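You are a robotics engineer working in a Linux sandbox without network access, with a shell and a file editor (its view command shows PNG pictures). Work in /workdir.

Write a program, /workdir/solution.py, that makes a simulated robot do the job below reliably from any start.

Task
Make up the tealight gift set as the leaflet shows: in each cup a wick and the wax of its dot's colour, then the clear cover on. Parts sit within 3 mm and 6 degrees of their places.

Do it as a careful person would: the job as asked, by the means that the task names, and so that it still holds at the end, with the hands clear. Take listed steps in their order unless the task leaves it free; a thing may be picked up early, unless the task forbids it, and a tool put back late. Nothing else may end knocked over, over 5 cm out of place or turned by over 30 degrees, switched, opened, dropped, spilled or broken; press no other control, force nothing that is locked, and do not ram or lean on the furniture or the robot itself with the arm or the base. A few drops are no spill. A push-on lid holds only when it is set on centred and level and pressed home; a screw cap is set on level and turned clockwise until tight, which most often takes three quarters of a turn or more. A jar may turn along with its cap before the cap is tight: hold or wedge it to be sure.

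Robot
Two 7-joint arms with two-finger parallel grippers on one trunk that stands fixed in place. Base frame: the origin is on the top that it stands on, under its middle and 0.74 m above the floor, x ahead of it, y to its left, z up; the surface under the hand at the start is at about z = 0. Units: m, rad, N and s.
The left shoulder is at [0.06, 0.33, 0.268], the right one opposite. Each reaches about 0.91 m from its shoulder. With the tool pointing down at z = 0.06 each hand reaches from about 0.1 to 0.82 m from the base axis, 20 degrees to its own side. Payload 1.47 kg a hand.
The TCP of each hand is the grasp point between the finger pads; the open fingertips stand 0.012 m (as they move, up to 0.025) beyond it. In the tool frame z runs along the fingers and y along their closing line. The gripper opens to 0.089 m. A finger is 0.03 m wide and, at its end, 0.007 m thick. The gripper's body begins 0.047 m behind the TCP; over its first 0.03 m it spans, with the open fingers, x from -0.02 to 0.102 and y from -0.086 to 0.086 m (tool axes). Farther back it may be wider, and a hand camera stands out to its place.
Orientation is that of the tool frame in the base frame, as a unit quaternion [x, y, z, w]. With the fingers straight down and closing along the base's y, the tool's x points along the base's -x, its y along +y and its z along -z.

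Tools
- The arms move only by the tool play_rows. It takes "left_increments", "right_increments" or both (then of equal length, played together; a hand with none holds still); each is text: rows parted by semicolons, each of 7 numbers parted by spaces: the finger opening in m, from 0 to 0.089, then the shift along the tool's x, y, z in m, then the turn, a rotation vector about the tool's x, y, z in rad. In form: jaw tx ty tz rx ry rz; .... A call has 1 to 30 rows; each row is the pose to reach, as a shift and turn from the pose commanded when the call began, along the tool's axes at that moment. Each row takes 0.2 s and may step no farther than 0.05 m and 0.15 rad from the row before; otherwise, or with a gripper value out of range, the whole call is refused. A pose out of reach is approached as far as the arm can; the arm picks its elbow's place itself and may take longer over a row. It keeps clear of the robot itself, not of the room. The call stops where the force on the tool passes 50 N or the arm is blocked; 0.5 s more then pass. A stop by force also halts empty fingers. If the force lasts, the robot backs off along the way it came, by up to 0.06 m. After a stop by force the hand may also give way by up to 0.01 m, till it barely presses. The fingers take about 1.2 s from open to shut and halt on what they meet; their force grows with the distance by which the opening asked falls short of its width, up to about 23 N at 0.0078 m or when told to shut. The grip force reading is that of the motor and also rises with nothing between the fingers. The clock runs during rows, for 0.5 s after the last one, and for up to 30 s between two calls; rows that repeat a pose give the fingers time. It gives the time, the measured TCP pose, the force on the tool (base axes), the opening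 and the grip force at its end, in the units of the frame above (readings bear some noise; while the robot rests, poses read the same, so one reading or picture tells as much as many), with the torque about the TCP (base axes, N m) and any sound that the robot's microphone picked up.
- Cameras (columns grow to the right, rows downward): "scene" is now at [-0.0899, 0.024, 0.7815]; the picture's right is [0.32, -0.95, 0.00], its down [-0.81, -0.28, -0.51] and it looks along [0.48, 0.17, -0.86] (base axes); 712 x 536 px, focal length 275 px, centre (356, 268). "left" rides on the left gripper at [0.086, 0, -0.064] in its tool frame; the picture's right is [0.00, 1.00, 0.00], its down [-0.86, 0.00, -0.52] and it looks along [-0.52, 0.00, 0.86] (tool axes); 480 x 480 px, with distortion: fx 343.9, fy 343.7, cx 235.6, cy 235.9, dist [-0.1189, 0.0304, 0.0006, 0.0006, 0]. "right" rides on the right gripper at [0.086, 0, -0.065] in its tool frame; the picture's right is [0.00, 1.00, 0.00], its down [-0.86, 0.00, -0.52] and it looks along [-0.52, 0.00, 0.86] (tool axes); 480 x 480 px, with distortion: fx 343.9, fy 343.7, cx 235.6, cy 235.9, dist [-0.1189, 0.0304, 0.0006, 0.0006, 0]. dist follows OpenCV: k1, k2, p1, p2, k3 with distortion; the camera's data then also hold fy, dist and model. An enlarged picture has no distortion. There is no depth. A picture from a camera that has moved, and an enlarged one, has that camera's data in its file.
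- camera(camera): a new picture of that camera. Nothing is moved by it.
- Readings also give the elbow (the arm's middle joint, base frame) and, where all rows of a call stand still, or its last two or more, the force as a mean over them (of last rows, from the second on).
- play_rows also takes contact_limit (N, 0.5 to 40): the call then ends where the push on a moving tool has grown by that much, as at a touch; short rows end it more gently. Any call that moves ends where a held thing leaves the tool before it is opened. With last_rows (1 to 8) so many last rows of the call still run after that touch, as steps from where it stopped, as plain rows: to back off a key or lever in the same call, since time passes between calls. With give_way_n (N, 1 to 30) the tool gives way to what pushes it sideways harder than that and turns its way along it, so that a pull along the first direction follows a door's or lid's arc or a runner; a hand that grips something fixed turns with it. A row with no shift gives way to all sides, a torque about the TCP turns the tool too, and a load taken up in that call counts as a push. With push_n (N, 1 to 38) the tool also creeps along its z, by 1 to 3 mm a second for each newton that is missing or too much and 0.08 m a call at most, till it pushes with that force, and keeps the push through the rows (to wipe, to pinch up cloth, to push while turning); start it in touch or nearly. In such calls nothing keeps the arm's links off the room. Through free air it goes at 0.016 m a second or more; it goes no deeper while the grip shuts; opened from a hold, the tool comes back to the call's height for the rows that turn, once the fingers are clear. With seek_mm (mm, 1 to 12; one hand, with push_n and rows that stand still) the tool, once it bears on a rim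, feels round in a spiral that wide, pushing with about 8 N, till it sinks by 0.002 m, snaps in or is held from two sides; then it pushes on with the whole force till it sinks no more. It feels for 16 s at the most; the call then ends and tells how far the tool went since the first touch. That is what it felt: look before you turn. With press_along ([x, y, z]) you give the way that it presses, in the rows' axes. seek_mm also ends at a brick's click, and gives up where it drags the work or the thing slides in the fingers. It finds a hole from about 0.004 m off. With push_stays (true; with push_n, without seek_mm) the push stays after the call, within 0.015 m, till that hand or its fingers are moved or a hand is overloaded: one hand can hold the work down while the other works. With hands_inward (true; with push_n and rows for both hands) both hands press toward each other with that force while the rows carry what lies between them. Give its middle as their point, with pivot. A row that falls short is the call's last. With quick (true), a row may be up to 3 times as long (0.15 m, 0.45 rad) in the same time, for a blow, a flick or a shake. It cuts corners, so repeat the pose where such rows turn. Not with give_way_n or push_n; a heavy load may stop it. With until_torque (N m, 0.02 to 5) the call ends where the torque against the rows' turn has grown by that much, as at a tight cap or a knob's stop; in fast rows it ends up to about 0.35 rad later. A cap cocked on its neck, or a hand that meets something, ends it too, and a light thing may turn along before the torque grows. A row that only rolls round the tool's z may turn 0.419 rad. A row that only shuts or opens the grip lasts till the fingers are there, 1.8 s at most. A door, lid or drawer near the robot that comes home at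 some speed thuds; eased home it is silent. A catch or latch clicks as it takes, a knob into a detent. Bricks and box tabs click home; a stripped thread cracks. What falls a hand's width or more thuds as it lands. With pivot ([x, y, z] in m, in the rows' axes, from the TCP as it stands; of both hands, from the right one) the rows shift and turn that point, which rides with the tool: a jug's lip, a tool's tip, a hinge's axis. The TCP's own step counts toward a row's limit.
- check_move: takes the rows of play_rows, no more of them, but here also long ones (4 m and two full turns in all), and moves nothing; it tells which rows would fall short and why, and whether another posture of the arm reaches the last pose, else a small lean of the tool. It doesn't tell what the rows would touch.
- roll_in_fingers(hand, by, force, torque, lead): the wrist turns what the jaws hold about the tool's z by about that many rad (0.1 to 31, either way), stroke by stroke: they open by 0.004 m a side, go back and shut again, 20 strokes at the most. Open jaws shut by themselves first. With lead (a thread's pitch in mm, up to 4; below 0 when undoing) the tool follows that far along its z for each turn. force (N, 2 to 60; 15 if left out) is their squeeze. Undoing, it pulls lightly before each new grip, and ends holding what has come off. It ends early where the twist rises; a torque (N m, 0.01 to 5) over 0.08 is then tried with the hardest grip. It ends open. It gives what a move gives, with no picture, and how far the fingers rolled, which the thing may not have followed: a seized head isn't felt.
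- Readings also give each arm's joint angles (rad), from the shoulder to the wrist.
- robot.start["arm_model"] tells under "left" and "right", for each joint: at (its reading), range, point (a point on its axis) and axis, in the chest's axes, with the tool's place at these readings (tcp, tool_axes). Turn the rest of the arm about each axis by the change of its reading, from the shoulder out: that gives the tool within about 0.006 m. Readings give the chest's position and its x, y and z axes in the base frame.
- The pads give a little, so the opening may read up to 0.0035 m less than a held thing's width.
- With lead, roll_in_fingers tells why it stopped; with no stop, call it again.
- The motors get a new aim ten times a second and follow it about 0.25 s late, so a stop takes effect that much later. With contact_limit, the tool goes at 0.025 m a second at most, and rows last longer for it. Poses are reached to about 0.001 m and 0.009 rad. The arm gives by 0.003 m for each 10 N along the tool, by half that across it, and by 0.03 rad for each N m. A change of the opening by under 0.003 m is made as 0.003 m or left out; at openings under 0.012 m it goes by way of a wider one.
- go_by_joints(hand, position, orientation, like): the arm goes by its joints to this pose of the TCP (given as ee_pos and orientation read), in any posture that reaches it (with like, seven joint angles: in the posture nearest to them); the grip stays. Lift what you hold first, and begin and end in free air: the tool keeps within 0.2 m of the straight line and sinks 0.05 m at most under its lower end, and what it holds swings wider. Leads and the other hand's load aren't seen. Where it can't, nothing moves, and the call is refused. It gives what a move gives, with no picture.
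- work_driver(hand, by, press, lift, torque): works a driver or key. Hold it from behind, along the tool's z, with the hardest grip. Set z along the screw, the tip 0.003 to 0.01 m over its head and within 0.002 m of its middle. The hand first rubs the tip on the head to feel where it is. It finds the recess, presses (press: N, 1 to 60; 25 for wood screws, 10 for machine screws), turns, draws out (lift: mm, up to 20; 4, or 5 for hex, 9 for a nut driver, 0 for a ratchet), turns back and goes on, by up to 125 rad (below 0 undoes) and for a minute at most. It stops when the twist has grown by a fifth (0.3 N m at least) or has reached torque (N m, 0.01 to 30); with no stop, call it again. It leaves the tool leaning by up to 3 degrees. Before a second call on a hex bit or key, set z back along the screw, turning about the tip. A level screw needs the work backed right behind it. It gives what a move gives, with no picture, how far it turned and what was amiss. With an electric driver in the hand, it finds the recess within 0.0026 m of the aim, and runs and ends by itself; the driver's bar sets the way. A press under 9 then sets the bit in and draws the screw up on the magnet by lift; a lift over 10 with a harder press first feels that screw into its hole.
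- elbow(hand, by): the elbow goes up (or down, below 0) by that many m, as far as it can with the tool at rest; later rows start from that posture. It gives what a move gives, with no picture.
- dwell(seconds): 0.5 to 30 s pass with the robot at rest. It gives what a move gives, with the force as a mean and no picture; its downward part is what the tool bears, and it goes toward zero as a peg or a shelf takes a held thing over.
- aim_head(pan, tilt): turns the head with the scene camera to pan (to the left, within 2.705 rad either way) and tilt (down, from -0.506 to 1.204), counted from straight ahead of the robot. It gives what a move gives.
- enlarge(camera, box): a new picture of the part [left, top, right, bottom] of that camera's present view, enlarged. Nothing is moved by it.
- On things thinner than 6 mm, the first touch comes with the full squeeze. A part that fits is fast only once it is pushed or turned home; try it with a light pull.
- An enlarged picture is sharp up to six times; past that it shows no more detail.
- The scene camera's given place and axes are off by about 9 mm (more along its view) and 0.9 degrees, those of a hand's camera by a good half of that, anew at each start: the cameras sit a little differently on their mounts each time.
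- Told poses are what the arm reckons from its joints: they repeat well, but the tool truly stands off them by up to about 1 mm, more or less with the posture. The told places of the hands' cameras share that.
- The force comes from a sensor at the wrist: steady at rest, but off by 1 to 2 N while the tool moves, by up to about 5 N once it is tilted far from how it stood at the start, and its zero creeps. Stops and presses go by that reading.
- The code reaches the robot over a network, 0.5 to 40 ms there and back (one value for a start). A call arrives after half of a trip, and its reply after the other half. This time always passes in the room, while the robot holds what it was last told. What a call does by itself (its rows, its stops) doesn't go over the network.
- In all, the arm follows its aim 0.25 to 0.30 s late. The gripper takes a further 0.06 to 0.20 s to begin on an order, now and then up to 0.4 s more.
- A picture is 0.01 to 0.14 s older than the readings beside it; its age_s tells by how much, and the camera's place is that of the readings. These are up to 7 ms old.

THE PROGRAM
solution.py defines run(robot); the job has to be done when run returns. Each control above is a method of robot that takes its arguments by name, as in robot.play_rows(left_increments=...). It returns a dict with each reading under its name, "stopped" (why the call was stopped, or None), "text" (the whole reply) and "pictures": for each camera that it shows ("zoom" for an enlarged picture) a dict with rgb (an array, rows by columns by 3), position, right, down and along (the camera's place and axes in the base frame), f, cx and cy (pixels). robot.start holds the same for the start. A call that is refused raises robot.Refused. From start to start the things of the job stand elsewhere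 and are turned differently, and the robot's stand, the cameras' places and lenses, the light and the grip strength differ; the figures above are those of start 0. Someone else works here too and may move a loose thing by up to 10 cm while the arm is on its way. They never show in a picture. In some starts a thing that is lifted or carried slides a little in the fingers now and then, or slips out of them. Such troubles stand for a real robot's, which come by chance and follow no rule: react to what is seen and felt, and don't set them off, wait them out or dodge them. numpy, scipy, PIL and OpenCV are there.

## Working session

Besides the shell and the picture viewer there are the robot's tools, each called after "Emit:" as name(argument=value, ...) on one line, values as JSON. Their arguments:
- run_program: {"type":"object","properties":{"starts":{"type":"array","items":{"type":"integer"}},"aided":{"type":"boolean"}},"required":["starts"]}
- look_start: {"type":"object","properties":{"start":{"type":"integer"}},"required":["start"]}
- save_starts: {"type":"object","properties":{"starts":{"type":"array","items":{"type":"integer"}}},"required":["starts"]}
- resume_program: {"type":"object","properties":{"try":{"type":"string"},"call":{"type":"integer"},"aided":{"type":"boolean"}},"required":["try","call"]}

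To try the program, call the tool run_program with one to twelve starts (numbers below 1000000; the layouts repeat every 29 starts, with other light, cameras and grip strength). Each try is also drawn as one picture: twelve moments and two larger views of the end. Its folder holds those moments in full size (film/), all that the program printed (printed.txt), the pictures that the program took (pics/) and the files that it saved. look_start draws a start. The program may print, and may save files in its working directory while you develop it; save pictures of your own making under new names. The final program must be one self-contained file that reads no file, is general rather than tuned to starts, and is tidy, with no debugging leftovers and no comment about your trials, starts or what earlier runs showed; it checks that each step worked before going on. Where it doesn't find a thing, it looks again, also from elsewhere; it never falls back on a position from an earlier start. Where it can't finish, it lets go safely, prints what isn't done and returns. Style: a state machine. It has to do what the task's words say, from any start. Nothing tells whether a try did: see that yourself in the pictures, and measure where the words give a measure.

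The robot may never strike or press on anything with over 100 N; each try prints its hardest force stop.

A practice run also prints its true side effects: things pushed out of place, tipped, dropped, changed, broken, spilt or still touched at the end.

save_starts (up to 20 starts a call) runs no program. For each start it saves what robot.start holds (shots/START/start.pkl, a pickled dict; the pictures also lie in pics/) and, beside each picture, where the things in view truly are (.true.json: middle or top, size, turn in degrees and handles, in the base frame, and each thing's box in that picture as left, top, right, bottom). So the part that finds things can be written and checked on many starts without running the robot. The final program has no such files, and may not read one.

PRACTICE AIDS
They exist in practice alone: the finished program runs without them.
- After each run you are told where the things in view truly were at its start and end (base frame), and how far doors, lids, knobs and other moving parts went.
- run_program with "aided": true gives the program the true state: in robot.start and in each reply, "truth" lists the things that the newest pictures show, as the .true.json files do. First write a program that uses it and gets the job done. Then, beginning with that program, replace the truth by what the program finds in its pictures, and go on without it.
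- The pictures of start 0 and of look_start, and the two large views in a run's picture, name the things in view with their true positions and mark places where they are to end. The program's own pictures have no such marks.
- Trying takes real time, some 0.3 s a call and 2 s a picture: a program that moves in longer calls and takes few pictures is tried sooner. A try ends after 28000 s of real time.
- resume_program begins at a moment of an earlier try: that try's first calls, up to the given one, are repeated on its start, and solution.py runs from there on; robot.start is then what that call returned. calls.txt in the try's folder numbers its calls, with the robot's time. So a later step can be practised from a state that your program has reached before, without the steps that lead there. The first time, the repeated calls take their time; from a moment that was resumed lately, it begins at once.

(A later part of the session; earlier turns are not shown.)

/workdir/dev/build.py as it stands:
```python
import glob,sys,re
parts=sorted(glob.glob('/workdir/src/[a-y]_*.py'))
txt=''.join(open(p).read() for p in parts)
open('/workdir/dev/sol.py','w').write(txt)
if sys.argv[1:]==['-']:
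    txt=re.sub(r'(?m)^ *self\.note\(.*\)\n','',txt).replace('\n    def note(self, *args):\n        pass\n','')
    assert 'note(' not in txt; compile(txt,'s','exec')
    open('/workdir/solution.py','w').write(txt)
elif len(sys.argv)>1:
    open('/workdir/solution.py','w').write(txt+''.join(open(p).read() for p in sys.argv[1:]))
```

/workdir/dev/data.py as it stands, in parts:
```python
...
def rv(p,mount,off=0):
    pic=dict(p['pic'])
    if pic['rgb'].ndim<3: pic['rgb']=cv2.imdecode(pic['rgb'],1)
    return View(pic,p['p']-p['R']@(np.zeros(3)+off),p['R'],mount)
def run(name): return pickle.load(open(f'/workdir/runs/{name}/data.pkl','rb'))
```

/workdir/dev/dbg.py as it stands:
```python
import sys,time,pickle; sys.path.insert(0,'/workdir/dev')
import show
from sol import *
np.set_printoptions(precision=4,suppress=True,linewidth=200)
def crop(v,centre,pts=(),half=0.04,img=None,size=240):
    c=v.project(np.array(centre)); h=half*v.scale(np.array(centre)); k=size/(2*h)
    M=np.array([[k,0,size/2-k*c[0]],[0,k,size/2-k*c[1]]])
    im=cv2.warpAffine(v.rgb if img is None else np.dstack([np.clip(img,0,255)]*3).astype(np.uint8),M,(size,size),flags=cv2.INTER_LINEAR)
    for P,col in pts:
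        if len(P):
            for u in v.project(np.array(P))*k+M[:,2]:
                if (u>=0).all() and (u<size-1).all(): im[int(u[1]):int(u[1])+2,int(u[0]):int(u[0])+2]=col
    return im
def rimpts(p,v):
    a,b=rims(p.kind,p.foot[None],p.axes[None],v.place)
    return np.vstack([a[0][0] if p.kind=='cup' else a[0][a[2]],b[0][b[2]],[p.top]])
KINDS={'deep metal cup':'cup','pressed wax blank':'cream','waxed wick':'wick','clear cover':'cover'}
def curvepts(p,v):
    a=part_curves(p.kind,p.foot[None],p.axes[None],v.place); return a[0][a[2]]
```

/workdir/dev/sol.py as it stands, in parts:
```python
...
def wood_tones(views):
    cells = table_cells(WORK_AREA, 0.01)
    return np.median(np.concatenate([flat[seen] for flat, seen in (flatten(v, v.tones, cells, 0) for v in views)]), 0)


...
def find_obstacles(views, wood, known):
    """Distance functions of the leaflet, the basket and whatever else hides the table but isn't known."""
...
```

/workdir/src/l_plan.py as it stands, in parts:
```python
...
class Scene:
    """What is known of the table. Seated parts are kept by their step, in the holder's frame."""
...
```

```bash
cd /workdir; sed -n 298,322p src/m_machine.py; cat dev/t41.py; cat src/l_plan.py | sed -n 1,130p
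```

```text
        self.scene.boards = find_boards(self.sweep, wood)
        self.scene.obstacles = find_obstacles(self.sweep, wood, lambda points: np.min([solid(points) for solid in known], 0))

    def examine(self, pocket):
        """Looks at a pocket, or for None at the cover's seat, and records what sits there; a cup or wick that is askew counts as loose."""
        steps = [step for step in self.steps if step[1] == pocket and step[0] in self.begun]
        middle = self.seat(steps[-1]).middle
        views, enlarged = self.look(middle, 0.24) if pocket is None else self.look(middle, details=[middle])
        holder, share = follow_holder(views, self.scene.holder, [i for i in self.scene.empty_pockets() if i != pocket])
        if share > 0.3:
            self.scene.holder = holder
        self.scene.loose = [part for part in self.scene.loose if np.linalg.norm(part.middle - middle) > 0.02]
        hidden = False
        for step in reversed(steps):
            seat = self.seat(step)
            part = seat if hidden else measure_seated(enlarged[0] if enlarged else views, seat)
            if part and step == self.step and part.kind == "cup":
                part = identified(views, part)
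            self.note("examined", step, share, part, part and (part.middle - seat.middle) * 1000)
            self.scene.seated.pop(step, None)
            if part and sits_well(part, seat):
                self.scene.seated[step] = part.into(*frame_of(self.scene.holder))
                hidden |= part.kind in WAXES
            elif part and step[0] in ("cup", "wick") and part.score > SURE[part.kind]:
                self.scene.loose.append(part)
from data import *
import multiprocessing as mp, re
cv2.setNumThreads(1)
D=run('036_start327'); log=open('/workdir/runs/036_start327/log.txt').read()
G=[Part('cup',np.zeros(3),upright_along(unit(np.array(u.split(),float)))) for m,u in re.findall(r'close look <cup \[([^]]*)\] up\[([^]]*)\]',log)]
M=[np.array(m.split(),float)/1000 for m,u in re.findall(r'close look <cup \[([^]]*)\] up\[([^]]*)\]',log)]
G=[g.shifted(m-g.middle) for g,m in zip(G,M)]
Q=[(d,d['pics'][i:i+4]) for d in D['data'] if d['state'] in('take_stock','search_holder') for i in range(4*(d['state']=='search_holder'),len(d['pics'])-3,4)]
def job(a):
    d,P=a; V=[rv(p,D['mount']) for p in P[0::2]]; E=[rv(p,D['mount']) for p in P[1::2]]
    g=min(G,key=lambda g:sum(np.linalg.norm(e.project(g.middle[None])[0]-np.array(e.size)/2) for e in E))
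    m=Machine.__new__(Machine); m.scene=Scene(holder=d['holder']); m.look=lambda *a,**k:(V,[E])
    f=m.closely(g)[0]
    return f"{d['state']} {g.middle.round(3)} {m.scene.sunk(g)} -> {f.middle.round(3)} t{np.degrees(f.tilt):.0f} s{f.score:.2f} sunk {m.scene.sunk(f)}"
with mp.Pool(2) as p:
    for o in p.imap(job,Q): print(o)


# ---------------------------------------------------------------- the scene and its clearance

ROBOT_COLUMNS = ((0.06, 0.33, 0.07), (-0.02, 0.0, 0.08), (0.06, -0.33, 0.09))
WALLS = (0.645, -0.5)


def hand_spheres(opening):
    """Rows (x, y, z, radius) of spheres that enclose the hand, in the tool frame."""
    half, tip = opening / 2, fingertip(opening)
    side = np.vstack([
        grid([-0.0142, 0.0142], [half + 0.001, half + 0.006], [tip - 0.001], [0.0005]),
        grid(np.linspace(-0.0115, 0.0115, 5), [half + 0.0035], tip - np.arange(0.0036, 0.02, 0.005), [0.0036]),
        grid([-0.009, 0, 0.009], [half + 0.0065], tip - np.array([0.0255, 0.033, 0.0405]), [0.0065]),
        np.linspace([0, half + 0.013, tip - 0.05, 0.014], [0, half + 0.031, -0.066, 0.017], 4),
        [[0, half / 2 + 0.04, -0.082, 0.02], [0, 0.02, -0.067, 0.023], [0.075, 0.015, -0.09, 0.032],
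         [0, 0.025, -0.11, 0.044], [-0.06, 0.015, -0.13, 0.032]]])
    middle = np.vstack([grid(np.linspace(0.03, 0.085, 4), [0], [-0.066], [0.022]), grid([0], [0], [-0.16, -0.2, -0.24], [0.052])])
    return np.vstack([side, side * [1, -1, 1, 1], middle])


def part_spheres(part):
    """Spheres that enclose a part."""
    radius, height = SIZES[part.kind]
    along = np.linspace(-0.08, 0.08, 5) if part.kind == "cover" else np.zeros(1)
    return np.c_[part.middle + np.outer(along, part.axes[:, 0]), np.full(len(along), np.hypot(radius, height / 2))]


def columns(points):
    return np.min([np.hypot(points[..., 0] - x, points[..., 1] - y) - radius for x, y, radius in ROBOT_COLUMNS], 0)


def walls(points):
    return np.minimum(WALLS[0] - points[..., 0], points[..., 1] - WALLS[1])


def unexplored(points):
    """What may stand on the table before it has been looked at."""
    return points[..., 2] - 0.17


@dataclass
class Scene:
    """What is known of the table. Seated parts are kept by their step, in the holder's frame."""
    holder: np.ndarray = None
    boards: list = field(default_factory=list)
    obstacles: list = field(default_factory=lambda: [unexplored])
    loose: list = field(default_factory=list)
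    seated: dict = field(default_factory=dict)

    def parts(self):
        return self.loose + [part.out_of(*frame_of(self.holder)) for part in self.seated.values()]

    def empty_pockets(self):
        return [i for i in range(4) if ("cup", i) not in self.seated]

    def to_holder(self, points):
        u, v, z = np.moveaxis(local(self.holder, points), -1, 0)
        return np.min([outside(np.abs(u) - half, np.maximum(low - v, v - high), z - top)
                       for (half, low, high), top in ((BASE_OUTLINE, DOT_TOP), (PLATFORM_OUTLINE, PLATFORM_TOP))], 0)

    def sunk(self, part):
        """Whether a round part would reach into the holder where this has no pocket."""
        rims = np.vstack([circle(UP * z, SIZES[part.kind][0], 36)[0] for z in (0, SIZES[part.kind][1])]) @ part.axes.T + part.foot
        pocketed = np.linalg.norm(local(self.holder, rims)[:, None, :2] - POCKETS[:, :2], axis=2).min(1) < POCKET_EDGE + 0.003
        return (np.where(pocketed, rims[:, 2] - POCKET_FLOOR, self.to_holder(rims)) < -0.004).any()

    def to_ground(self, points):
        return np.min([points[..., 2]] + [slab(*board, BOARD_TOP)(points) for board in self.boards], 0)

    def known(self, without=None):
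        """Distance functions of the robot's stand, the holder and the parts."""
        parts = [partial(distance_to, part) for part in self.parts() if part is not without]
        return [columns] + parts + ([] if self.holder is None else [self.to_holder])

    def room(self, points, without=None):
        """Distance from all that stands on the table and the boards."""
        return np.min([solid(points) for solid in self.obstacles + self.known(without)], 0)

    def crowding(self, spheres, places, axes, scale, without=None):
        """For each pose of the tool, a cost that is 1 for each thing touched and soars beyond that."""
        centres = spheres[:, :3] @ axes.transpose(0, 2, 1) + places[:, None]
        middle = centres.mean(1)
        extent = np.linalg.norm(centres - middle[:, None], axis=2).max(initial=0) + spheres[:, 3].max() + 5 * scale
        cost = np.zeros(len(places))
        for solid in [self.to_ground, walls] + self.obstacles + self.known(without):
            near = solid(middle) < extent
            if near.any():
                gap = (solid(centres[near]) - spheres[:, 3]).min(1)
                cost[near] += np.exp(-np.maximum(gap, 0) / scale) + 2000 * np.maximum(-gap, 0)
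        return cost

    def free_spots(self):
        """A few roomy, level places within easy reach, as rows (x, y, z); those on a board come first."""
        cells = table_cells(np.array([[0.24, -0.12], [0.46, 0.62]]))
        low, high = (np.dstack([cells, np.full(cells.shape[:2], z)]) for z in (-1.0, 0.03))
        inside = np.max([np.full(cells.shape[:2], -1.0)] + [-slab(*board, BOARD_TOP)(low) for board in self.boards], 0)
        merit = np.minimum(self.room(high), 0.1) + 0.02 * (inside > 0) + 0.1 * np.minimum(np.abs(inside), 0.06)
        spots = np.reshape(peaks(merit * (np.abs(inside) > 0.025), cells, 0.05, 0.04, 6), (-1, 2))
        return np.c_[spots, BOARD_TOP * (self.to_ground(np.c_[spots, np.full(len(spots), 0.005)]) < 0)]


# ---------------------------------------------------------------- planning

PINCH_WIDTH = {"cup": 0.0403, "wick": 0.0023, "cover": 0.053, **dict.fromkeys(WAXES, 0.0357)}
# How far a part may drop onto its seat where the fingers can't follow it down.
DROP = {"cup": 0.002, "wick": 0.002, "cover": 0.002, **dict.fromkeys(WAXES, 0.005)}
APPROACH, HOVER_LEVEL = 0.05, 0.08
MOST_LEAN, MOST_SEAT_LEAN, MOST_COST, MOST_SEAT_COST = 1.2, 0.65, 9.0, 5.5
RELAY_COST = 1.5
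# The greatest tilt from which a part that is let go stands up, and a tilt from which it comes to lie on its side.
RESTING_TILTS = {"wick": (0.42, 1.73), "cover": (0.55, 1.99)}
# Axes, in the tool frame, of a wick that is held by its disc.
ACROSS = np.array([[0.0, 1, 0], [0, 0, 1], [1, 0, 0]])


def approach_opening(kind):
    return PINCH_WIDTH[kind] + 0.012


def release_opening(kind):
    return max(PINCH_WIDTH[kind] + 0.005, 0.012)


def endwise(grip):
    """Whether a part, given in the tool frame, lies with its own up along the fingers' closing line."""
    return abs(grip.up[1]) > 0.7
```

```bash
cd /workdir; python3 dev/build.py; cd dev; time python3 t41.py; grep -n "close look" ../runs/036_start327/log.txt | cut -c1-260; sed -n 1,200p ../src/e_edges.py
```

```text
take_stock [0.497 0.386 0.01 ] False -> [0.495 0.381 0.026] t72 s0.68 sunk False
take_stock [0.497 0.386 0.01 ] False -> [0.49  0.387 0.017] t112 s0.50 sunk False
take_stock [0.179 0.68  0.031] False -> [0.186 0.664 0.021] t98 s0.39 sunk False
take_stock [0.178 0.706 0.031] False -> [0.19  0.716 0.017] t97 s0.44 sunk False
search_holder [0.321 0.1   0.021] True -> [0.314 0.093 0.022] t69 s0.51 sunk True
search_holder [0.399 0.21  0.033] False -> [0.399 0.21  0.037] t91 s0.67 sunk False
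search_holder [0.427 0.194 0.03 ] True -> [0.418 0.203 0.02 ] t89 s0.47 sunk True
take_stock [0.493 0.39  0.021] False -> [0.49  0.387 0.015] t118 s0.50 sunk False
take_stock [0.435 0.732 0.026] False -> [0.448 0.731 0.022] t111 s0.42 sunk False
search_holder [0.37  0.201 0.021] True -> [0.363 0.208 0.01 ] t63 s0.54 sunk True
search_holder [0.285 0.065 0.03 ] True -> [0.291 0.063 0.022] t108 s0.56 sunk True
search_holder [0.325 0.098 0.03 ] True -> [0.323 0.094 0.024] t96 s0.63 sunk True
take_stock [0.507 0.004 0.019] False -> [ 0.503 -0.008  0.021] t88 s0.26 sunk False
take_stock [0.492 0.39  0.021] False -> [0.495 0.383 0.021] t84 s0.42 sunk False
search_holder [0.36  0.137 0.022] True -> [0.366 0.133 0.018] t108 s0.74 sunk True
take_stock [0.132 0.311 0.022] False -> [0.112 0.298 0.018] t120 s0.45 sunk False
take_stock [0.5   0.002 0.021] False -> [0.493 0.003 0.022] t111 s0.49 sunk False
take_stock [0.496 0.384 0.021] False -> [0.493 0.383 0.01 ] t123 s0.63 sunk False
9:   close look <wick [441.  339.8  19. ] up[0. 0. 1.] t0 s0.55 err[ 0.  -0.2  0. ] t0> <wick [441.2 339.7  19. ] up[0. 0. 1.] t0 s0.76 err[ 0.2 -0.3  0. ] t0> 
10:   close look <cup [497.4 386.4   9.5] up[0. 0. 1.] t0 s0.50> <cup [490.3 387.2  17.2] up[-0.93  0.   -0.37] t111 s0.50> 
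11:   close look <cup [179.2 679.6  30.7] up[ 0.98  0.   -0.19] t101 s0.47> <cup [190.9 674.1  26.4] up[-0.99  0.    0.12] t83 s0.33> 
12:   close look <cup [178.1 705.6  30.7] up[ 0.98 -0.01 -0.2 ] t102 s0.42> <cup [190.9 715.7  17.5] up[ 1.   -0.06 -0.08] t95 s0.42> 
15:   close look <cup [320.7  99.8  21.3] up[ 0.83 -0.54  0.13] t83 s0.49> <cup [313.6  90.1  17.6] up[ 0.62 -0.69  0.36] t69 s0.51> 
16:   close look <cup [398.9 210.   33.2] up[-0.39 -0.92  0.05] t87 s0.48 err[-0.1  0.  -2.8] t90> <cup [399.2 210.4  35.7] up[0.39 0.92 0.  ] t90 s0.57 err[ 0.2  0.4 -0.3] t90> 
17:   close look <cup [427.2 193.5  29.7] up[ 0.56 -0.83  0.05] t87 s0.46> <cup [417.8 203.6  20.3] up[-0.68 -0.74 -0.01] t90 s0.44> 
29:   close look <cup [493.  389.6  20.7] up[-0.99  0.14 -0.06] t93 s0.53> <cup [491.4 384.5  11.8] up[-0.87  0.02 -0.49] t119 s0.52> 
30:   close look <cup [435.1 731.5  25.6] up[ 0.86 -0.01  0.52] t59 s0.43> <cup [447.8 729.4  22.2] up[ 0.94 -0.01 -0.35] t110 s0.42> 
33:   close look <cup [370.3 201.4  21.3] up[-0.47  0.58  0.67] t48 s0.45> <cup [366.4 207.4  15.3] up[-0.59  0.66  0.47] t62 s0.56> 
34:   close look <cup [285.2  65.   29.9] up[ 0.82 -0.56  0.08] t86 s0.42> <cup [291.6  61.6  31.1] up[ 0.6  -0.74 -0.31] t108 s0.56> 
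35:   close look <cup [325.2  97.5  30. ] up[ 0.73 -0.67 -0.1 ] t96 s0.54> <cup [327.2  98.2  21.2] up[ 0.67 -0.73 -0.12] t97 s0.61> 
52:   close look <cup [507.1   3.9  18.9] up[-0.53 -0.06  0.84] t33 s0.48> <cup [498.   -5.9  26.7] up[-0.57  0.77  0.3 ] t72 s0.43> 
53:   close look <cup [491.5 390.1  21.3] up[-0.98  0.11 -0.14] t98 s0.51> <cup [495.2 373.5  20.7] up[-1.    0.07 -0.06] t93 s0.53> 
56:   close look <cup [360.  136.6  21.8] up[ 0.6  -0.76  0.23] t77 s0.45> <cup [367.9 134.9  18.1] up[ 0.63 -0.71 -0.31] t108 s0.74> 
73:   close look <cup [131.9 310.9  21.9] up[-0.54  0.01  0.84] t33 s0.36> <cup [112.9 298.7  19.1] up[ 0.73 -0.46 -0.51] t120 s0.45> 
74:   close look <cup [499.7   1.9  21. ] up[-0.99 -0.11 -0.1 ] t96 s0.49> <cup [495.1   3.7  17.6] up[-0.94 -0.03 -0.34] t110 s0.49> 
75:   close look <cup [496.4 384.1  20.6] up[-0.99  0.13  0.04] t87 s0.47> <cup [498.4 394.9  21.1] up[-0.19 -0.98  0.11] t84 s0.46> 


# ---------------------------------------------------------------- parts by their edges

def stem_outline(feet, up, eye):
    """Points, tangents and visibility of the outlines of wicks' stems: the rounded tip and the two sides."""
    tip = feet + up * (SIZES["wick"][1] - STEM_RADIUS)
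    side = unit(np.cross(up, tip - eye))
    onward = unit(np.cross(tip - eye, side))
    angle, level = np.linspace(-1, 1, 5)[:, None, None], np.linspace(COLLAR_TOP + 0.001, 0.036, 12)[:, None, None]
    points = np.vstack([tip + STEM_RADIUS * (np.cos(angle) * onward + np.sin(angle) * side),
                        feet + level * up + STEM_RADIUS * side, feet + level * up - STEM_RADIUS * side])
    tangents = np.vstack([np.cos(angle) * side - np.sin(angle) * onward, np.tile(up, (2 * len(level), 1, 1))])
    return points.swapaxes(0, 1), tangents.swapaxes(0, 1), np.ones((len(feet), len(points)), bool)


COVER_HALVES = np.array([COVER_HALF_LENGTH, SIZES["cover"][0], SIZES["cover"][1] / 2])
# Points on the cover's twelve edges, clear of the label, as shares of its half sizes from its middle.
COVER_EDGES = np.vstack([grid(np.outer([-1, 1], np.linspace(0.33, 0.93, 5)).ravel(), [-1, 1], [-1, 1]),
                         grid([-1, 1], np.linspace(-0.75, 0.75, 6), [-1, 1]), grid([-1, 1], [-1, 1], np.linspace(-0.75, 0.75, 6))])


def cover_outline(feet, axes, eye):
    """Points and tangents of the edges of covers, and which of them are outline."""
    middles, sides = feet + axes[:, :, 2] * COVER_HALVES[2], np.trunc(COVER_EDGES)
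    facing = np.einsum("ni,nij->nj", eye - middles, axes)[:, None] * sides > COVER_HALVES
    points, tangents = (v @ axes.transpose(0, 2, 1) for v in (COVER_EDGES * COVER_HALVES, 1 - np.abs(sides)))
    return points + middles[:, None], tangents, facing.sum(2) == 1


def part_curves(kind, feet, axes, eye):
    """Points, tangents and visibility of the edges that parts at these poses show to the eye."""
    radius, height = SIZES[kind]
    facing = (((eye - feet) * axes[:, :, 2]).sum(1) > height * (kind != "wick"))[:, None]

    def posed(curve, visible=True):
        points, tangents = (v @ axes.transpose(0, 2, 1) for v in curve)
        return points + feet[:, None], tangents, np.broadcast_to(visible, points.shape[:2])

    if kind == "cover":
        label = [segment((x, -radius, height), (x, radius, height), 16) for x in (-LABEL_HALF_LENGTH, LABEL_HALF_LENGTH)]
        squarely, outline = (unit(eye - feet) * axes[:, :, 2]).sum(1, keepdims=True) > 0.55, cover_outline(feet, axes, eye)
        return join_rows([posed(join([rectangle(COVER_HALF_LENGTH, -radius, radius, height), *label]), squarely),
                          (*outline[:2], outline[2] & ~squarely)])
    if kind == "wick":
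        def ring(level, ring_radius, count, whole=False):
            points, tangents, _ = posed(circle(UP * level, ring_radius, count))
            return points, tangents, whole | (((eye - points) * (points - points.mean(1, keepdims=True))).sum(2) > 0)

        return join_rows([ring(DISC_HEIGHT, radius, 32, facing), ring(0, radius, 16, ~facing), ring(COLLAR_TOP, COLLAR_RADIUS, 12),
                          ring(DISC_HEIGHT, COLLAR_RADIUS, 12), stem_outline(feet, axes[:, :, 2], eye)])
    high, low = rims(kind, feet, axes, eye, 48)
    outward = unit(high[0] - high[0].mean(1, keepdims=True))
    if kind == "cup":
        mouth, throat = posed(circle(UP * height, CUP_MOUTH, 48)), posed(circle(UP * (height - CHAMFER), CUP_THROAT, 48))
        bevel_seen = ((eye - high[0]) * (0.65 * axes[:, None, :, 2] - outward)).sum(2, keepdims=True) > 0
        inner = np.where(bevel_seen, throat[0], mouth[0]), mouth[1], mouth[2] & facing
        under = (((eye - feet) * axes[:, :, 2]).sum(1) < 0)[:, None]
        return join_rows([(*high[:2], high[2] | facing), inner, (*low[:2], low[2] | under)])
    side_seen = ((eye - high[0]) * outward).sum(2) > 0
    bevel_seen = ((eye - high[0]) * (outward + axes[:, None, :, 2])).sum(2) > 0
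    return join_rows([posed(circle(UP * height, radius - CHAMFER, 48), facing & (side_seen | ~bevel_seen)),
                      posed(circle(UP * height, HOLE_RADIUS, 16), facing), (*high[:2], bevel_seen), low])


def join_rows(curves):
    return tuple(np.concatenate(part, 1) for part in zip(*curves))


def edge_contrast(view, kind, feet, axes, gap):
    """Sum of the change of tone across each pose's edges, at most 1 a point, and the number of points seen."""
    points, tangents, visible = part_curves(kind, feet, axes, view.place)
    pixels, across = normals(view, points, tangents)
    across *= gap * view.scale(feet[0])
    seen = visible & view.shows(pixels) & (points[..., 2] > view.floor)
    change = np.linalg.norm((sample(view.tones, pixels + across) - sample(view.tones, pixels - across)) * EDGE_GAIN, axis=2)
    return (np.tanh(change / 0.25) * seen).sum(1), seen.sum(1)


def nudged(part, x, pivot):
    """A part shifted by x[:3] and turned by x[3:] about a pivot."""
    twist = turn(x[3:])
    return replace(part, foot=pivot + x[:3] + twist @ (part.foot - pivot), axes=twist @ part.axes)


def refine(views, part, reaches, stiffness):
    """A part's pose fitted to its edges; its score becomes the share of them that was found."""
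    def curves(x, view):
        moved = nudged(part, x, part.top)
        return [v[0] for v in part_curves(part.kind, moved.foot[None], moved.axes[None], view.place)]

    x, share = fit_edges(views, curves, np.zeros(6), reaches, stiffness)
    return replace(nudged(part, x, part.top), score=share)


def edge_likeness(views, kind, feet, axes, gap):
    change, seen = np.sum([edge_contrast(view, kind, feet, axes, gap) for view in views], 0)
    return change / (seen + 8)


def refit(views, guess, shift, twist):
    """A part's pose by its edges alone, within about `shift` and `twist` of a guess; a sure find scores over 0.5."""
    def score(feet, axes, gap):
        strayed = np.linalg.norm(feet - guess.foot, axis=1) / shift + np.linalg.norm(axes[:, :, 2] - guess.up, axis=1) / twist
        return edge_likeness(views, guess.kind, feet, axes, gap) - 0.02 * strayed

    moves = RANDOM.uniform(-1, 1, (2, 2000, 3))
    rounds = [(max(shift * k / 2, 0.0004), shift * k, twist * k) for k in (0.6, 0.35, 0.2, 0.1)]
    found = climb(guess.kind, score, guess.foot + moves[0] * shift, turn(moves[1] * twist) @ guess.axes, rounds)
    fits = [refine(views, part, (0.0007, 0.0004, 0.0003), np.array([30, 30, 100, 2, 2, 2])) for part in (guess, found)]
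    best = max(fits, key=lambda part: score(part.foot[None], part.axes[None], 0.0004)[0])
    return replace(best, score=edge_likeness(views, best.kind, best.foot[None], best.axes[None], 0.0004)[0])


def toppled(views, kind, spot):
    """A guess at a round part that lies on its side near a spot."""
    feet, axes = resting(kind, spot, 0.012, 0.003, tilted([np.pi / 2], 24), 0.5)
    best = edge_likeness(views, kind, feet, axes, 0.0015).argmax()
    return Part(kind, feet[best], axes[best])


def perched(views, kind, holder, taken):
    """A few guesses at a pale round part that rests on the holder or against it, where only its edges show."""
    spots = grid(np.arange(-0.132, 0.133, 0.003), np.arange(-0.063, 0.055, 0.003))
    over = (np.abs(spots[:, 0]) < 0.106) & (np.abs(spots[:, 1]) < 0.031)
    upright, leaning, lying = np.eye(3)[None], tilted([0.3], 8), tilted([np.pi / 2], 12)
    rests = [(~over, 0, np.vstack([upright, tilted([0.5], 8)])), (over, POCKET_FLOOR, np.vstack([leaning, lying])),
             (over, PLATFORM_TOP, np.vstack([upright, leaning])), (over, POCKET_FLOOR + SIZES["cup"][1], upright)]
    guesses = []
    for where, level, attitudes in rests:
        for axes in attitudes:
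            reach = axes[:, 2] * SIZES[kind][1] / 2
            middles = placed(holder, np.c_[spots[where], np.full(where.sum(), level + foot_height(kind, axes) + reach[2])])
            feet = middles[~taken(middles)] - reach
            scores = edge_likeness(views, kind, feet, np.tile(axes, (len(feet), 1, 1)), 0.0015)
            guesses.append(Part(kind, feet[scores.argmax()], axes, scores.max()))
    return sorted(guesses, key=lambda part: -part.score)[:6]


def level_shift(view, part, reach):
    """The level shift that best lays a part on its edges in one view, and how much like it the view then looks."""
    best = np.zeros(3)
    for step, gap in ((reach / 5, 0.001), (reach / 15, 0.0005), (reach / 50, 0.0004)):
        shifts = best + grid(*[np.arange(-5, 6) * step] * 2, [0])
        scores = edge_likeness([view], part.kind, part.foot + shifts, np.tile(part.axes, (len(shifts), 1, 1)), gap)
        best = shifts[(scores - 8 * np.linalg.norm(shifts, axis=1)).argmax()]
    return best, scores.max()


def fit_held(view, expected):
    """The pose of a part between the fingers, in the tool frame: it can only slide and swing in the pads' plane."""
    def scores(feet, axes, gap):
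        strayed = np.linalg.norm((feet - expected.foot) * [2, 2, 1], axis=1) + 0.02 * np.linalg.norm(axes[:, :, 2] - expected.up, axis=1)
        return edge_likeness([view], expected.kind, feet, axes, gap) - 0.1 * np.sqrt(strayed / 0.01)

    steps = np.arange(-6, 6.1) * 0.0015
    swing = np.arange(-6, 6.1) * (0.02 if expected.kind == "cover" else 0.07)
    moves = grid(steps, [0], steps + 0.003, [0], swing, [0])
    twists = turn(moves[:, 3:])
    rough = scores(expected.top + moves[:, :3] + twists @ (expected.foot - expected.top), twists @ expected.axes, 0.0008)
    stiffness = np.array([200, 1000, 100, 20, 5, 20] if expected.kind == "wick" else [30, 30, 30, 20, 1, 1])

    def best_of(starts):
        fits = [refine([view], part, (0.0008, 0.0004, 0.0003), stiffness) for part in starts]
        return max(fits, key=lambda part: scores(part.foot[None], part.axes[None], 0.0003)[0] + part.score / 2)

    part = best_of([expected] + [nudged(expected, moves[i], expected.top) for i in np.argsort(-rough)[:2]])
    ray = unit(part.top - view.place)
    return best_of(replace(part, foot=part.foot + ray * step) for step in (0, -0.003, 0.003))
real	1m4.718s
user	1m51.112s
sys	0m5.022s
```

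```bash
cd /workdir/dev; cat > t42.py <<'E'
from data import *
D=run('036_start327')
Q=[d for d in D['data'] if d['state']=='take_stock']
P=Q[0]['pics']
print(len(P))
ims=[]
for p in P[4:8]:
    v=rv(p,D['mount']); print(v.size)
    im=p[0]['rgb'] if isinstance(p,tuple) else p['rgb']
    ims.append(cv2.resize(np.array(im),(480,480)))
cv2.imwrite('m.png',np.hstack(ims)[...,::-1])
E
cat data.py; python3 t42.py; sed -n 1,200p ../src/d_parts.py
```

```text
import sys; sys.path.insert(0,'/workdir/dev')
from dbg import *
import glob,os
def rv(p,mount,off=0):
    pic=dict(p['pic'])
    if pic['rgb'].ndim<3: pic['rgb']=cv2.imdecode(pic['rgb'],1)
    return View(pic,p['p']-p['R']@(np.zeros(3)+off),p['R'],mount)
def run(name): return pickle.load(open(f'/workdir/runs/{name}/data.pkl','rb'))
16
[480 480]


# ---------------------------------------------------------------- finding cups and waxes

MAP_STEP = 0.0025
FAINT = 0.3
RANDOM = np.random.default_rng(0)


def table_cells(area, step=MAP_STEP):
    """A grid of table points (x, y) over the area [low corner, high corner]."""
    return np.stack(np.meshgrid(*(np.arange(a, b, step) for a, b in area.T), indexing="ij"), -1)


def flatten(view, image, cells, z):
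    """An image of the view laid onto the level z, and where that is seen."""
    pixels = view.project(np.dstack([cells, np.full(cells.shape[:2], z)]))
    return sample(image, pixels), view.shows(pixels)


def mosaic(views, images, cells, z, wanted=True):
    """The mean of the views' images laid onto the level z; 0 where no view sees it."""
    total, count = np.zeros((2,) + cells.shape[:2], np.float32)
    for view, image in zip(views, images):
        corners = view.on_level(grid([0, view.size[0]], [0, view.size[1]]), z)[:, :2]
        near = wanted & ((cells >= corners.min(0)) & (cells <= corners.max(0))).all(2)
        pixels = view.project(np.c_[cells[near], np.full(near.sum(), z)])
        seen = view.shows(pixels)
        total[near] += sample(image, pixels) * seen
        count[near] += seen
    return total / np.maximum(count, 1)


def peaks(scores, cells, spacing, least, count):
    best = (scores >= least) & (scores == ndimage.maximum_filter(scores, int(spacing / MAP_STEP) | 1))
    found = []
    for point in cells[best][np.argsort(-scores[best])]:
        if len(found) < count and all(np.linalg.norm(point - other) > spacing / 2 for other in found):
            found.append(point)
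    return found


def evidence(view, kind):
    """An image that rises by 1 or more from the table to a part of this kind."""
    if kind in WAXES[:3]:
        return view.tint / (-0.25 if kind == "teal" else 0.25)
    return view.warmth / -0.14


def round_spots(views, kind, area, count):
    """Table points where the views show a round patch that may be this kind of part."""
    cells = table_cells(area)
    radius = SIZES[kind][0]
    inner, outer = (radius - 0.008, radius + (0.007 if kind == "cup" else 0.012))
    total, weight = np.zeros((2,) + cells.shape[:2])
    for view in views:
        image = (view.hues == WAXES.index(kind)).astype(np.float32) if kind in WAXES[:3] else evidence(view, kind)
        flat, seen = flatten(view, image, cells, 0.023)
        if kind not in WAXES[:3]:
            seen &= np.abs(flatten(view, view.tint, cells, 0.023)[0]) < 0.2
        flat = np.where(seen, flat, np.nan)
        for way in circle(0, 1, 12)[0][:, :2] / MAP_STEP:
            inside, outside = (ndimage.shift(flat, np.round(-way * r), order=0, cval=np.nan) for r in (inner, outer))
            known = np.isfinite(inside + outside)
            total += np.where(known, np.clip(inside - outside, -1, 1), 0)
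            weight += known
    return peaks(total / (weight + 4), cells, 0.03, 0.35, count)


def rims(kind, feet, axes, eye, count=24):
    """Points, tangents and visibility of the upper and lower rim of cylinders, each rim as far as it is outline."""
    radius, height = SIZES[kind]
    outward, along = (v @ axes.transpose(0, 2, 1) for v in circle(0, 1, count))
    up = axes[:, None, :, 2]
    low = feet[:, None] + radius * outward + CHAMFER * up
    high = low + (height - CHAMFER - (kind in WAXES) * CHAMFER) * up
    side_seen = ((eye - low) * outward).sum(2) > 0
    return ((high, along, side_seen != (((eye - high) * up).sum(2) > 0)),
            (low, along, side_seen != (((eye - low) * up).sum(2) < 0)))


def outline_contrast(view, image, kind, feet, axes, gap):
    """Sum of the evidence's fall across each pose's outline, and the number of points seen."""
    high, low = rims(kind, feet, axes, view.place)
    if kind == "cup":
        facing = ((view.place - high[0][:, :1]) * axes[:, None, :, 2]).sum(2) > 0.03
        points, tangents, visible = high[0], high[1], np.broadcast_to(facing, high[2].shape)
    else:
        points, tangents, visible = (np.concatenate(pair, 1) for pair in zip(high, low))
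    pixels, across = normals(view, points, tangents)
    across *= np.sign(((pixels - pixels.mean(1, keepdims=True)) * across).sum(2, keepdims=True))
    across *= gap * view.scale(feet[0])
    seen = visible & view.shows(pixels + across)
    fall = np.clip(sample(image, pixels - across) - sample(image, pixels + across), -1, 2.5)
    fall = np.where(fall > 1, 0.9 + 0.1 * fall, fall)
    if kind not in WAXES[:3]:
        fall *= np.abs(sample(view.tint, pixels - 2 * across)) < 0.2
    return (fall * seen).sum(1), seen.sum(1)


def hole_darkness(view, feet, axes):
    """How clearly a wax's hole shows in the middle of its top, from 0 to 1; and whether it is in sight."""
    tops = feet + axes[:, :, 2] * SIZES["cream"][1]
    ring = view.project(tops[:, None] + circle(0, 0.006, 6)[0] @ axes.transpose(0, 2, 1))
    depth = sample(view.light, ring).min(1) - sample(view.light, view.project(tops))
    seen = view.shows(ring).all(1) & ((unit(view.place - tops) * axes[:, :, 2]).sum(1) > 0.3)
    return np.clip(depth / 0.6, 0, 1) * seen, seen


def blotchiness(views, part):
    """How uneven the light is over a part's top: low for a wax, high for the mirror inside a cup."""
    rings = np.array([circle(UP * SIZES[part.kind][1], r, 24)[0] for r in np.arange(0.005, 0.0151, 0.002)])
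    steps = []
    for view in views:
        pixels = view.project(rings @ part.axes.T + part.foot)
        if view.shows(pixels).all() and unit(view.place - part.top) @ part.up > 0.4:
            steps.append(np.abs(np.diff(sample(view.light, pixels), 2, axis=0)).mean())
    return np.median(steps) if steps else np.nan


def colour_at(views, point):
    """The name of the colour that the views show round a point; cream stands for any pale one."""
    pixels = [view.project(circle(point, 0.004, 8)[0]) for view in views]
    tones = np.concatenate([sample(view.tones, p)[view.shows(p)] for view, p in zip(views, pixels)])
    return WAXES[hue_of(np.median(tones, 0))] if len(tones) else None


def has_colour(views, part):
    return part.kind not in WAXES or colour_at(views, part.middle + UP * 0.012) == part.kind


def identified(views, part):
    """A round find after a look at its ends: a wax must show its colour, and a cup no hole; a cup's smoother end is its base."""
    if part.kind != "cup":
        blotchy = part.kind == "cream" and blotchiness(views, part) > 0.04
        return replace(part, score=part.score * (has_colour(views, part) and not blotchy))
    mouth, base = np.nan_to_num([blotchiness(views, end) for end in (part, part.flipped())], nan=0.027)
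    dark, seen = np.sum([hole_darkness(view, part.foot[None], part.axes[None]) for view in views], 0)[:, 0]
    return replace(part.flipped() if mouth < base else part, score=part.score * (dark <= 0.4 * seen))


def afloat(kind, feet, axes):
    """By how much poses sink into the table or hang above a board."""
    lowest = feet[:, 2] - foot_height(kind, axes)
    return np.maximum(np.abs(lowest - BOARD_TOP / 2) - BOARD_TOP / 2 - 0.0015, 0)


def climb(kind, score, feet, axes, rounds, pivot=0.7):
    """Random search for the best pose. Each round is (sampling gap, shift, turn) and keeps the best few."""
    lever = SIZES[kind][1] * pivot
    for gap, shift, twist in rounds:
        best = np.argsort(-score(feet, axes, gap))[:12].repeat(30)
        noise = RANDOM.normal(size=(2, len(best), 3)) * RANDOM.random((len(best), 1))
        noise[:, ::30] = 0
        held = feet[best] + axes[best, :, 2] * lever + noise[0] * shift
        axes = axes[best] @ turn(noise[1] * twist)
        feet = held - axes[:, :, 2] * lever
    scores = score(feet, axes, rounds[-1][0])
    return Part(kind, feet[scores.argmax()], axes[scores.argmax()], scores.max())


def resting(kind, spot, reach, step, axes, pivot):
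    """Poses on the table or on a board, with the point `pivot` of the way up the axis near the spot."""
    offsets = grid(*[np.arange(-reach, reach + 1e-6, step)] * 2, [0, BOARD_TOP])
    feet = -axes[:, :, 2] * SIZES[kind][1] * pivot + np.r_[spot, 0]
    feet[:, 2] = foot_height(kind, axes)
    return (feet[:, None] + offsets).reshape(-1, 3), axes.repeat(len(offsets), 0)


def facing_views(views, spot):
    """The few views that show most of a spot."""
    ring = circle(np.r_[spot, 0.02], 0.025, 8)[0]
    shown = [view.shows(view.project(ring)).sum() * view.scale(ring[0]) ** 0.5 for view in views]
    return [views[i] for i in np.argsort(shown)[::-1][:4] if shown[i] > 0.3 * max(shown)]


def fit_round(views, kind, spot):
    """The pose of a loose cup or wax near a spot, with a score of about 1 for a sure find."""
    views = facing_views(views, spot)
    if not views:
        return Part(kind, np.r_[spot, 0])
    images = [evidence(view, kind) for view in views]

    def score(feet, axes, gap):
        fall, seen = np.sum([outline_contrast(view, image, kind, feet, axes, gap)
                             for view, image in zip(views, images)], 0)
        total = fall / (np.maximum(seen, 36) + 4)
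        if kind != "cup":
            dark, seen = np.sum([hole_darkness(view, feet, axes) for view in views], 0)
            total *= 1 - min(0.0004 / gap, 0.4) * (1 - dark / np.maximum(seen, 1))
        return total - 40 * afloat(kind, feet, axes) - 0.03 * np.sqrt(np.abs(1 - axes[:, 2, 2]))

    axes = np.concatenate([[np.eye(3)], tilted([0.4], 8), tilted([np.pi / 2], 12)])
    feet, axes = resting(kind, spot, 0.009, 0.003, axes, 1 if kind == "cup" else 0.5)
    rounds = [(0.004, 0.003, 0.2), (0.003, 0.002, 0.15), (0.002, 0.0015, 0.1), (0.0015, 0.001, 0.06),
              (0.001, 0.0007, 0.04), (0.001, 0.0005, 0.03), (0.001, 0.0003, 0.02)]
    return climb(kind, score, feet, axes, rounds)Traceback (most recent call last):
  File "/workdir/dev/t42.py", line 9, in <module>
    im=p[0]['rgb'] if isinstance(p,tuple) else p['rgb']
                                               ~^^^^^^^
KeyError: 'rgb'
```

```bash
cd /workdir/dev; cat > t42.py <<'E'
from data import *
D=run('036_start327')
Q=[d for d in D['data'] if d['state']=='take_stock']
P=Q[0]['pics']
ims=[]
for p in P[4:8]:
    im=p['pic']['rgb']
    if im.ndim<3: im=cv2.imdecode(im,1)
    ims.append(cv2.resize(np.array(im),(400,400)))
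cv2.imwrite('m.png',np.hstack(ims)[...,::-1])
E
python3 t42.py
```

```text
(no output)
```

View /workdir/dev/m.png

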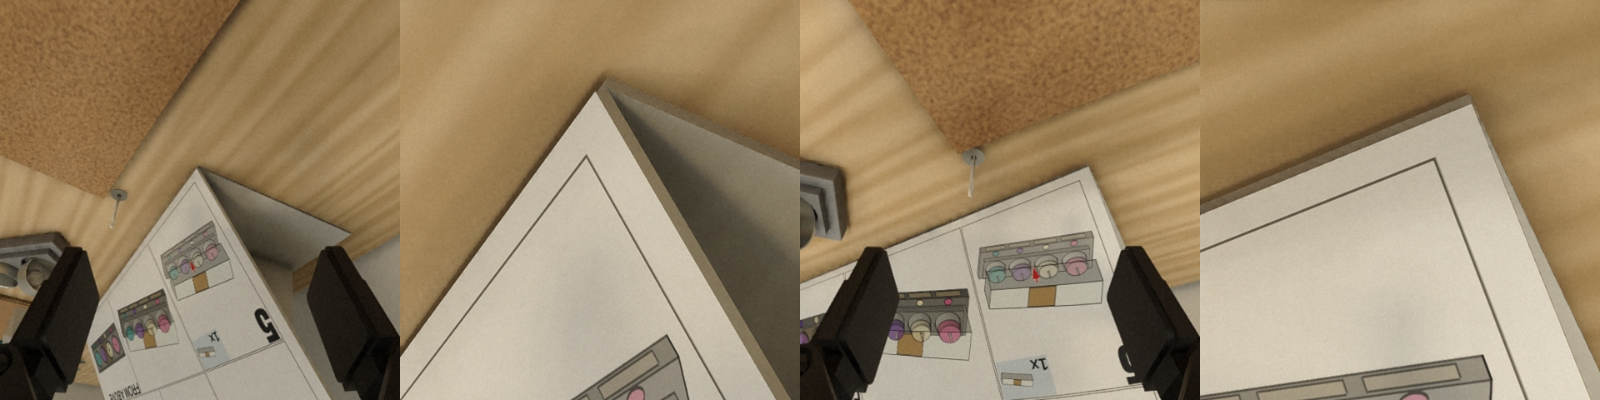

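```bash
cd /workdir; cat src/b_view.py | sed -n 1,140p; sed -n 1,40p dev/spy.py
```

```text
# ---------------------------------------------------------------- pictures

CAMERA_PLACE = np.array([0.086, 0, -0.0645])
CAMERA_AXES = rot("y", -0.5434) @ rot("z", np.pi / 2)
PALENESS = np.float32([-6, -6, 3])


class View:
    """A picture of the hand camera, with the tool's told pose. `mount` is the shared correction of the camera's seat."""

    def __init__(self, picture, place, axes, mount):
        self.rgb, self.mount = picture["rgb"], mount
        self.told_place, self.told_axes = place + axes @ CAMERA_PLACE, axes @ CAMERA_AXES
        self.focal = np.array([picture["f"], picture.get("fy", picture["f"])], float)
        self.middle = np.array([picture["cx"], picture["cy"]], float)
        self.dist = np.array(picture.get("dist", np.zeros(5)), float)
        self.size, self.floor = np.array(self.rgb.shape[1::-1]), -np.inf

    @property
    def place(self):
        return self.told_place + self.told_axes @ self.mount[:3]

    @property
    def axes(self):
        return self.told_axes @ turn(self.mount[3:])

    def within(self, place, axes):
        """The same view, with its camera given in the frame (place, axes)."""
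        view = copy(self)
        view.told_place, view.told_axes = (self.told_place - place) @ axes, axes.T @ self.told_axes
        return view

    def above(self, level):
        """The same view, with what lies under a level counted as hidden."""
        view = copy(self)
        view.floor = level
        return view

    def without(self, points):
        """The same view, with the hull of these points counted as hidden."""
        view = copy(self)
        hull = cv2.convexHull(self.project(points).astype(np.int32))
        view.open = cv2.fillConvexPoly(self.open.copy(), hull, 0)
        return view

    def past(self, solids):
        """The same view, with all counted as hidden that tall solids hide of the table."""
        view = copy(self)
        pixels = grid(*(np.linspace(2, n - 2, 120) for n in self.size))
        rays = np.array([self.on_level(pixels, z) for z in (0.05, 0.065, 0.085, 0.11, 0.14, 0.18)])
        clear = np.min([solid(rays) for solid in solids], (0, 1)) > 0.003
        view.open = self.open * cv2.resize(np.float32(clear.reshape(120, 120).T), self.open.shape[::-1])
        return view

    def whole(self):
        """The same view, with nothing counted as hidden."""
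        view = copy(self)
        view.open = np.ones_like(self.open)
        return view

    @cached_property
    def tones(self):
        """Per pixel log R/G and log G/B, which shadows leave alone, and log brightness."""
        r, g, b = cv2.split(np.log(cv2.GaussianBlur(self.rgb.astype(np.float32), (0, 0), 0.7) + 4))
        return cv2.merge([r - g, g - b, (r + g + b) / 3])

    @cached_property
    def warmth(self):
        return self.tones[..., 0] + self.tones[..., 1]

    @cached_property
    def tint(self):
        """About 0 for wood, cork, grey and cream; high for pink and purple, low for teal."""
        return self.tones[..., 0] - 0.6 * self.tones[..., 1]

    @cached_property
    def light(self):
        return self.tones[..., 2].copy()

    @cached_property
    def paleness(self):
        return self.tones @ PALENESS

    @cached_property
    def hues(self):
        return hue_of(self.tones)

    def project(self, points):
        q = (points - self.place) @ self.axes
        xy = np.clip(q[..., :2] / np.maximum(q[..., 2:], 1e-3), -1.3, 1.3)
        if self.dist.any():
            k1, k2, p1, p2, k3 = self.dist
            x, y = xy[..., 0], xy[..., 1]
            r = x * x + y * y
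            gain = 1 + r * (k1 + r * (k2 + r * k3))
            xy = np.stack([x * gain + 2 * p1 * x * y + p2 * (r + 2 * x * x),
                           y * gain + 2 * p2 * x * y + p1 * (r + 2 * y * y)], -1)
        return xy * self.focal + self.middle

    def on_level(self, pixels, z):
        """Where the pixels' rays meet the level z."""
        matrix = np.array([[self.focal[0], 0, self.middle[0]], [0, self.focal[1], self.middle[1]], [0, 0, 1]])
        xy = cv2.undistortPoints(np.array(pixels, float).reshape(-1, 1, 2), matrix, self.dist).reshape(-1, 2)
        rays = np.c_[xy, np.ones(len(xy))] @ self.axes.T
        return self.place + rays * (z - self.place[2]) / np.minimum(rays[:, 2:], -1e-3)

    def scale(self, point):
        """Pixels per metre at a point."""
        return self.focal[0] / max((point - self.place) @ self.axes[:, 2], 0.02)

    @cached_property
    def table_scale(self):
        return self.scale(self.on_level(self.size / 2, 0.015)[0])

    def box_round(self, point, radius):
        """The square of the picture round a point, as (left, top, right, bottom)."""
        half = min(radius * self.scale(point), self.size.min() / 2)
        middle = np.clip(self.project(point), half, self.size - half)
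        return np.r_[middle - half, middle + half].round().astype(int).tolist()

    def shows(self, pixels):
        return sample(self.open, pixels) > 0.99

    @cached_property
    def open(self):
        """1 where the scene shows, 0 where the black gripper may be in the way."""
        dark = (cv2.blur(self.rgb.max(2), (5, 5)) < 62).astype(np.uint8)
        disc = round_kernel(self.focal[0] / 31)
        return 1 - cv2.dilate(cv2.morphologyEx(dark, cv2.MORPH_OPEN, disc), disc).astype(np.float32)


def round_kernel(size):
    return cv2.getStructuringElement(cv2.MORPH_ELLIPSE, (int(size) | 1, int(size) | 1))


def hue_of(tones):
    """Index into WAXES of the strong colour that each tone shows, or -1."""
    u, v = tones[..., 0], tones[..., 1]


import pickle, time, traceback
np.set_printoptions(precision=4, suppress=True, linewidth=250)
NAMES={'deep metal cup':'cup','pressed wax blank':'wax','waxed wick':'wick','clear cover':'cover','tealight holder':'holder'}
CAP=3000
class SpyRobot:
    def __init__(s,robot,log): s.r=robot; s.start=robot.start; s.Refused=robot.Refused; s.log=log; s.truth=[]; s.n=0; s.last=robot.start
    def __getattr__(s,name):
        def call(**k):
            s.n+=1
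            try: o=getattr(s.r,name)(**k)
            except s.Refused as e: print(f'   #{s.n} {name} REFUSED',e,k if name!='play_rows' else '',file=s.log); raise
            if o.get('truth') is not None and name in('camera','enlarge'): s.truth=[t for t in o['truth'] if 'size' in t]
            if name in('camera','enlarge'): s.pic=o['pictures']['left' if name=='camera' else 'zoom']
            else: s.last=o
            snd=[l for l in o['text'].split('\n') if 'sound' in l.lower() or 'microphone' in l.lower()]
            if (o.get('stopped') and 'as much as was asked' not in o['stopped']) or snd or 'seek_mm' in k: print(f'   #{s.n} {name} stop:',str(o.get('stopped'))[:130],snd,'p',o.get('left_ee_pos'),'F',o.get('left_wrist_force'),'w',o.get('left_grip_width'),[l for l in o['text'].split('\n') if not l.startswith(('left_','right_','clock','chest','head'))] if 'seek_mm' in k else '',file=s.log)
            return o
        return call
class SpyMachine(Machine):
    def __init__(s,robot):
        s.log=open('log.txt','w',buffering=1); s.data=[]; s.state=None; s.t0=time.time()
        super().__init__(SpyRobot(robot,s.log))
        for n in 'make_room survey calibrate take_stock seek_wicks choose locate grasp drag carry insert verify inspect search_holder set_down recover finish'.split():
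            if hasattr(s,n): setattr(s,n,s.wrap(n,getattr(s,n)))
    def wrap(s,n,f):
        def g(*a):
            s.state=n; s.data.append(dict(state=n,step=s.step,call=s.robot.n,part=s.pk(s.part),held=s.pk(s.held),holder=s.scene.holder,loose=[s.pk(p) for p in s.scene.loose],seated={k:s.pk(p) for k,p in s.scene.seated.items()},pics=[],colours=s.colours))
            if n!='choose': print(f'[{n}] {s.step} call {s.robot.n} clock {s.robot.last["clock"]:.0f} real {time.time()-s.t0:.0f} cpu {time.process_time():.0f}',file=s.log)
            if time.time()-s.t0>CAP: raise KeyboardInterrupt
            try: r=f(*a)
            except Exception as e: print('  !! SETBACK' if isinstance(e,(Setback,s.robot.Refused)) else traceback.format_exc(),e,'w',s.arm.width,file=s.log); raise
            if n in('take_stock','seek_wicks','search_holder') and r==s.choose:
                T=[t for d in s.data[-5:] for p in d['pics'] for t in p['truth']]
                print('      loose',len(s.scene.loose),'missing',[k for k in SIZES if s.missing(k)>0],[s.fmt(p,T) for p in s.scene.loose if p.tilt>0.1 or 'err' not in s.fmt(p,T)],file=s.log)
            return r
        return g
    def travel(s,goal):
        q0=s.arm.joints
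```

```bash
cd /workdir/dev; cat > t42.py <<'E'
from data import *
D=run('036_start327')
S=[d for d in D['data'] if d['state']=='survey'][0]
V=[rv(p,D['mount']) for p in S['pics']]
sc=Scene(holder=D['data'][-1]['holder'])
known=sc.known()
ob=find_obstacles(V,wood_tones(V),lambda p:np.min([s(p) for s in known],0))
print(len(ob))
for m in ([0.495,0.381,0.026],[0.493,0.383,0.01],[0.497,0.386,0.01],[0.49,0.387,0.017],[0.493,0.003,0.022],[0.5,0.002,0.021],[0.448,0.731,0.022],[0.19,0.716,0.017]):
    m=np.array(m); print(m,[round(float(s(m)),4) for s in ob],[round(float(s(np.r_[m[:2],0.055])),4) for s in ob])
E
python3 t42.py
```

```text
3
[0.495 0.381 0.026] [-0.004, 0.2233, 0.5305] [0.0059, 0.2233, 0.5306]
[0.493 0.383 0.01 ] [-0.0076, 0.2207, 0.5281] [0.0078, 0.2207, 0.5282]
[0.497 0.386 0.01 ] [-0.0114, 0.2193, 0.526] [0.004, 0.2193, 0.5261]
[0.49  0.387 0.017] [-0.0024, 0.216, 0.5235] [0.0106, 0.216, 0.5236]
[0.493 0.003 0.022] [0.0012, 0.5917, 0.238] [0.0125, 0.5917, 0.2382]
[0.5   0.002 0.021] [-0.0057, 0.5937, 0.237] [0.006, 0.5937, 0.2372]
[0.448 0.731 0.022] [0.3217, 0.0131, 0.1801] [0.3217, 0.0131, 0.1804]
[0.19  0.716 0.017] [0.4215, 0.0129, 0.1847] [0.4215, 0.0129, 0.1849]
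```

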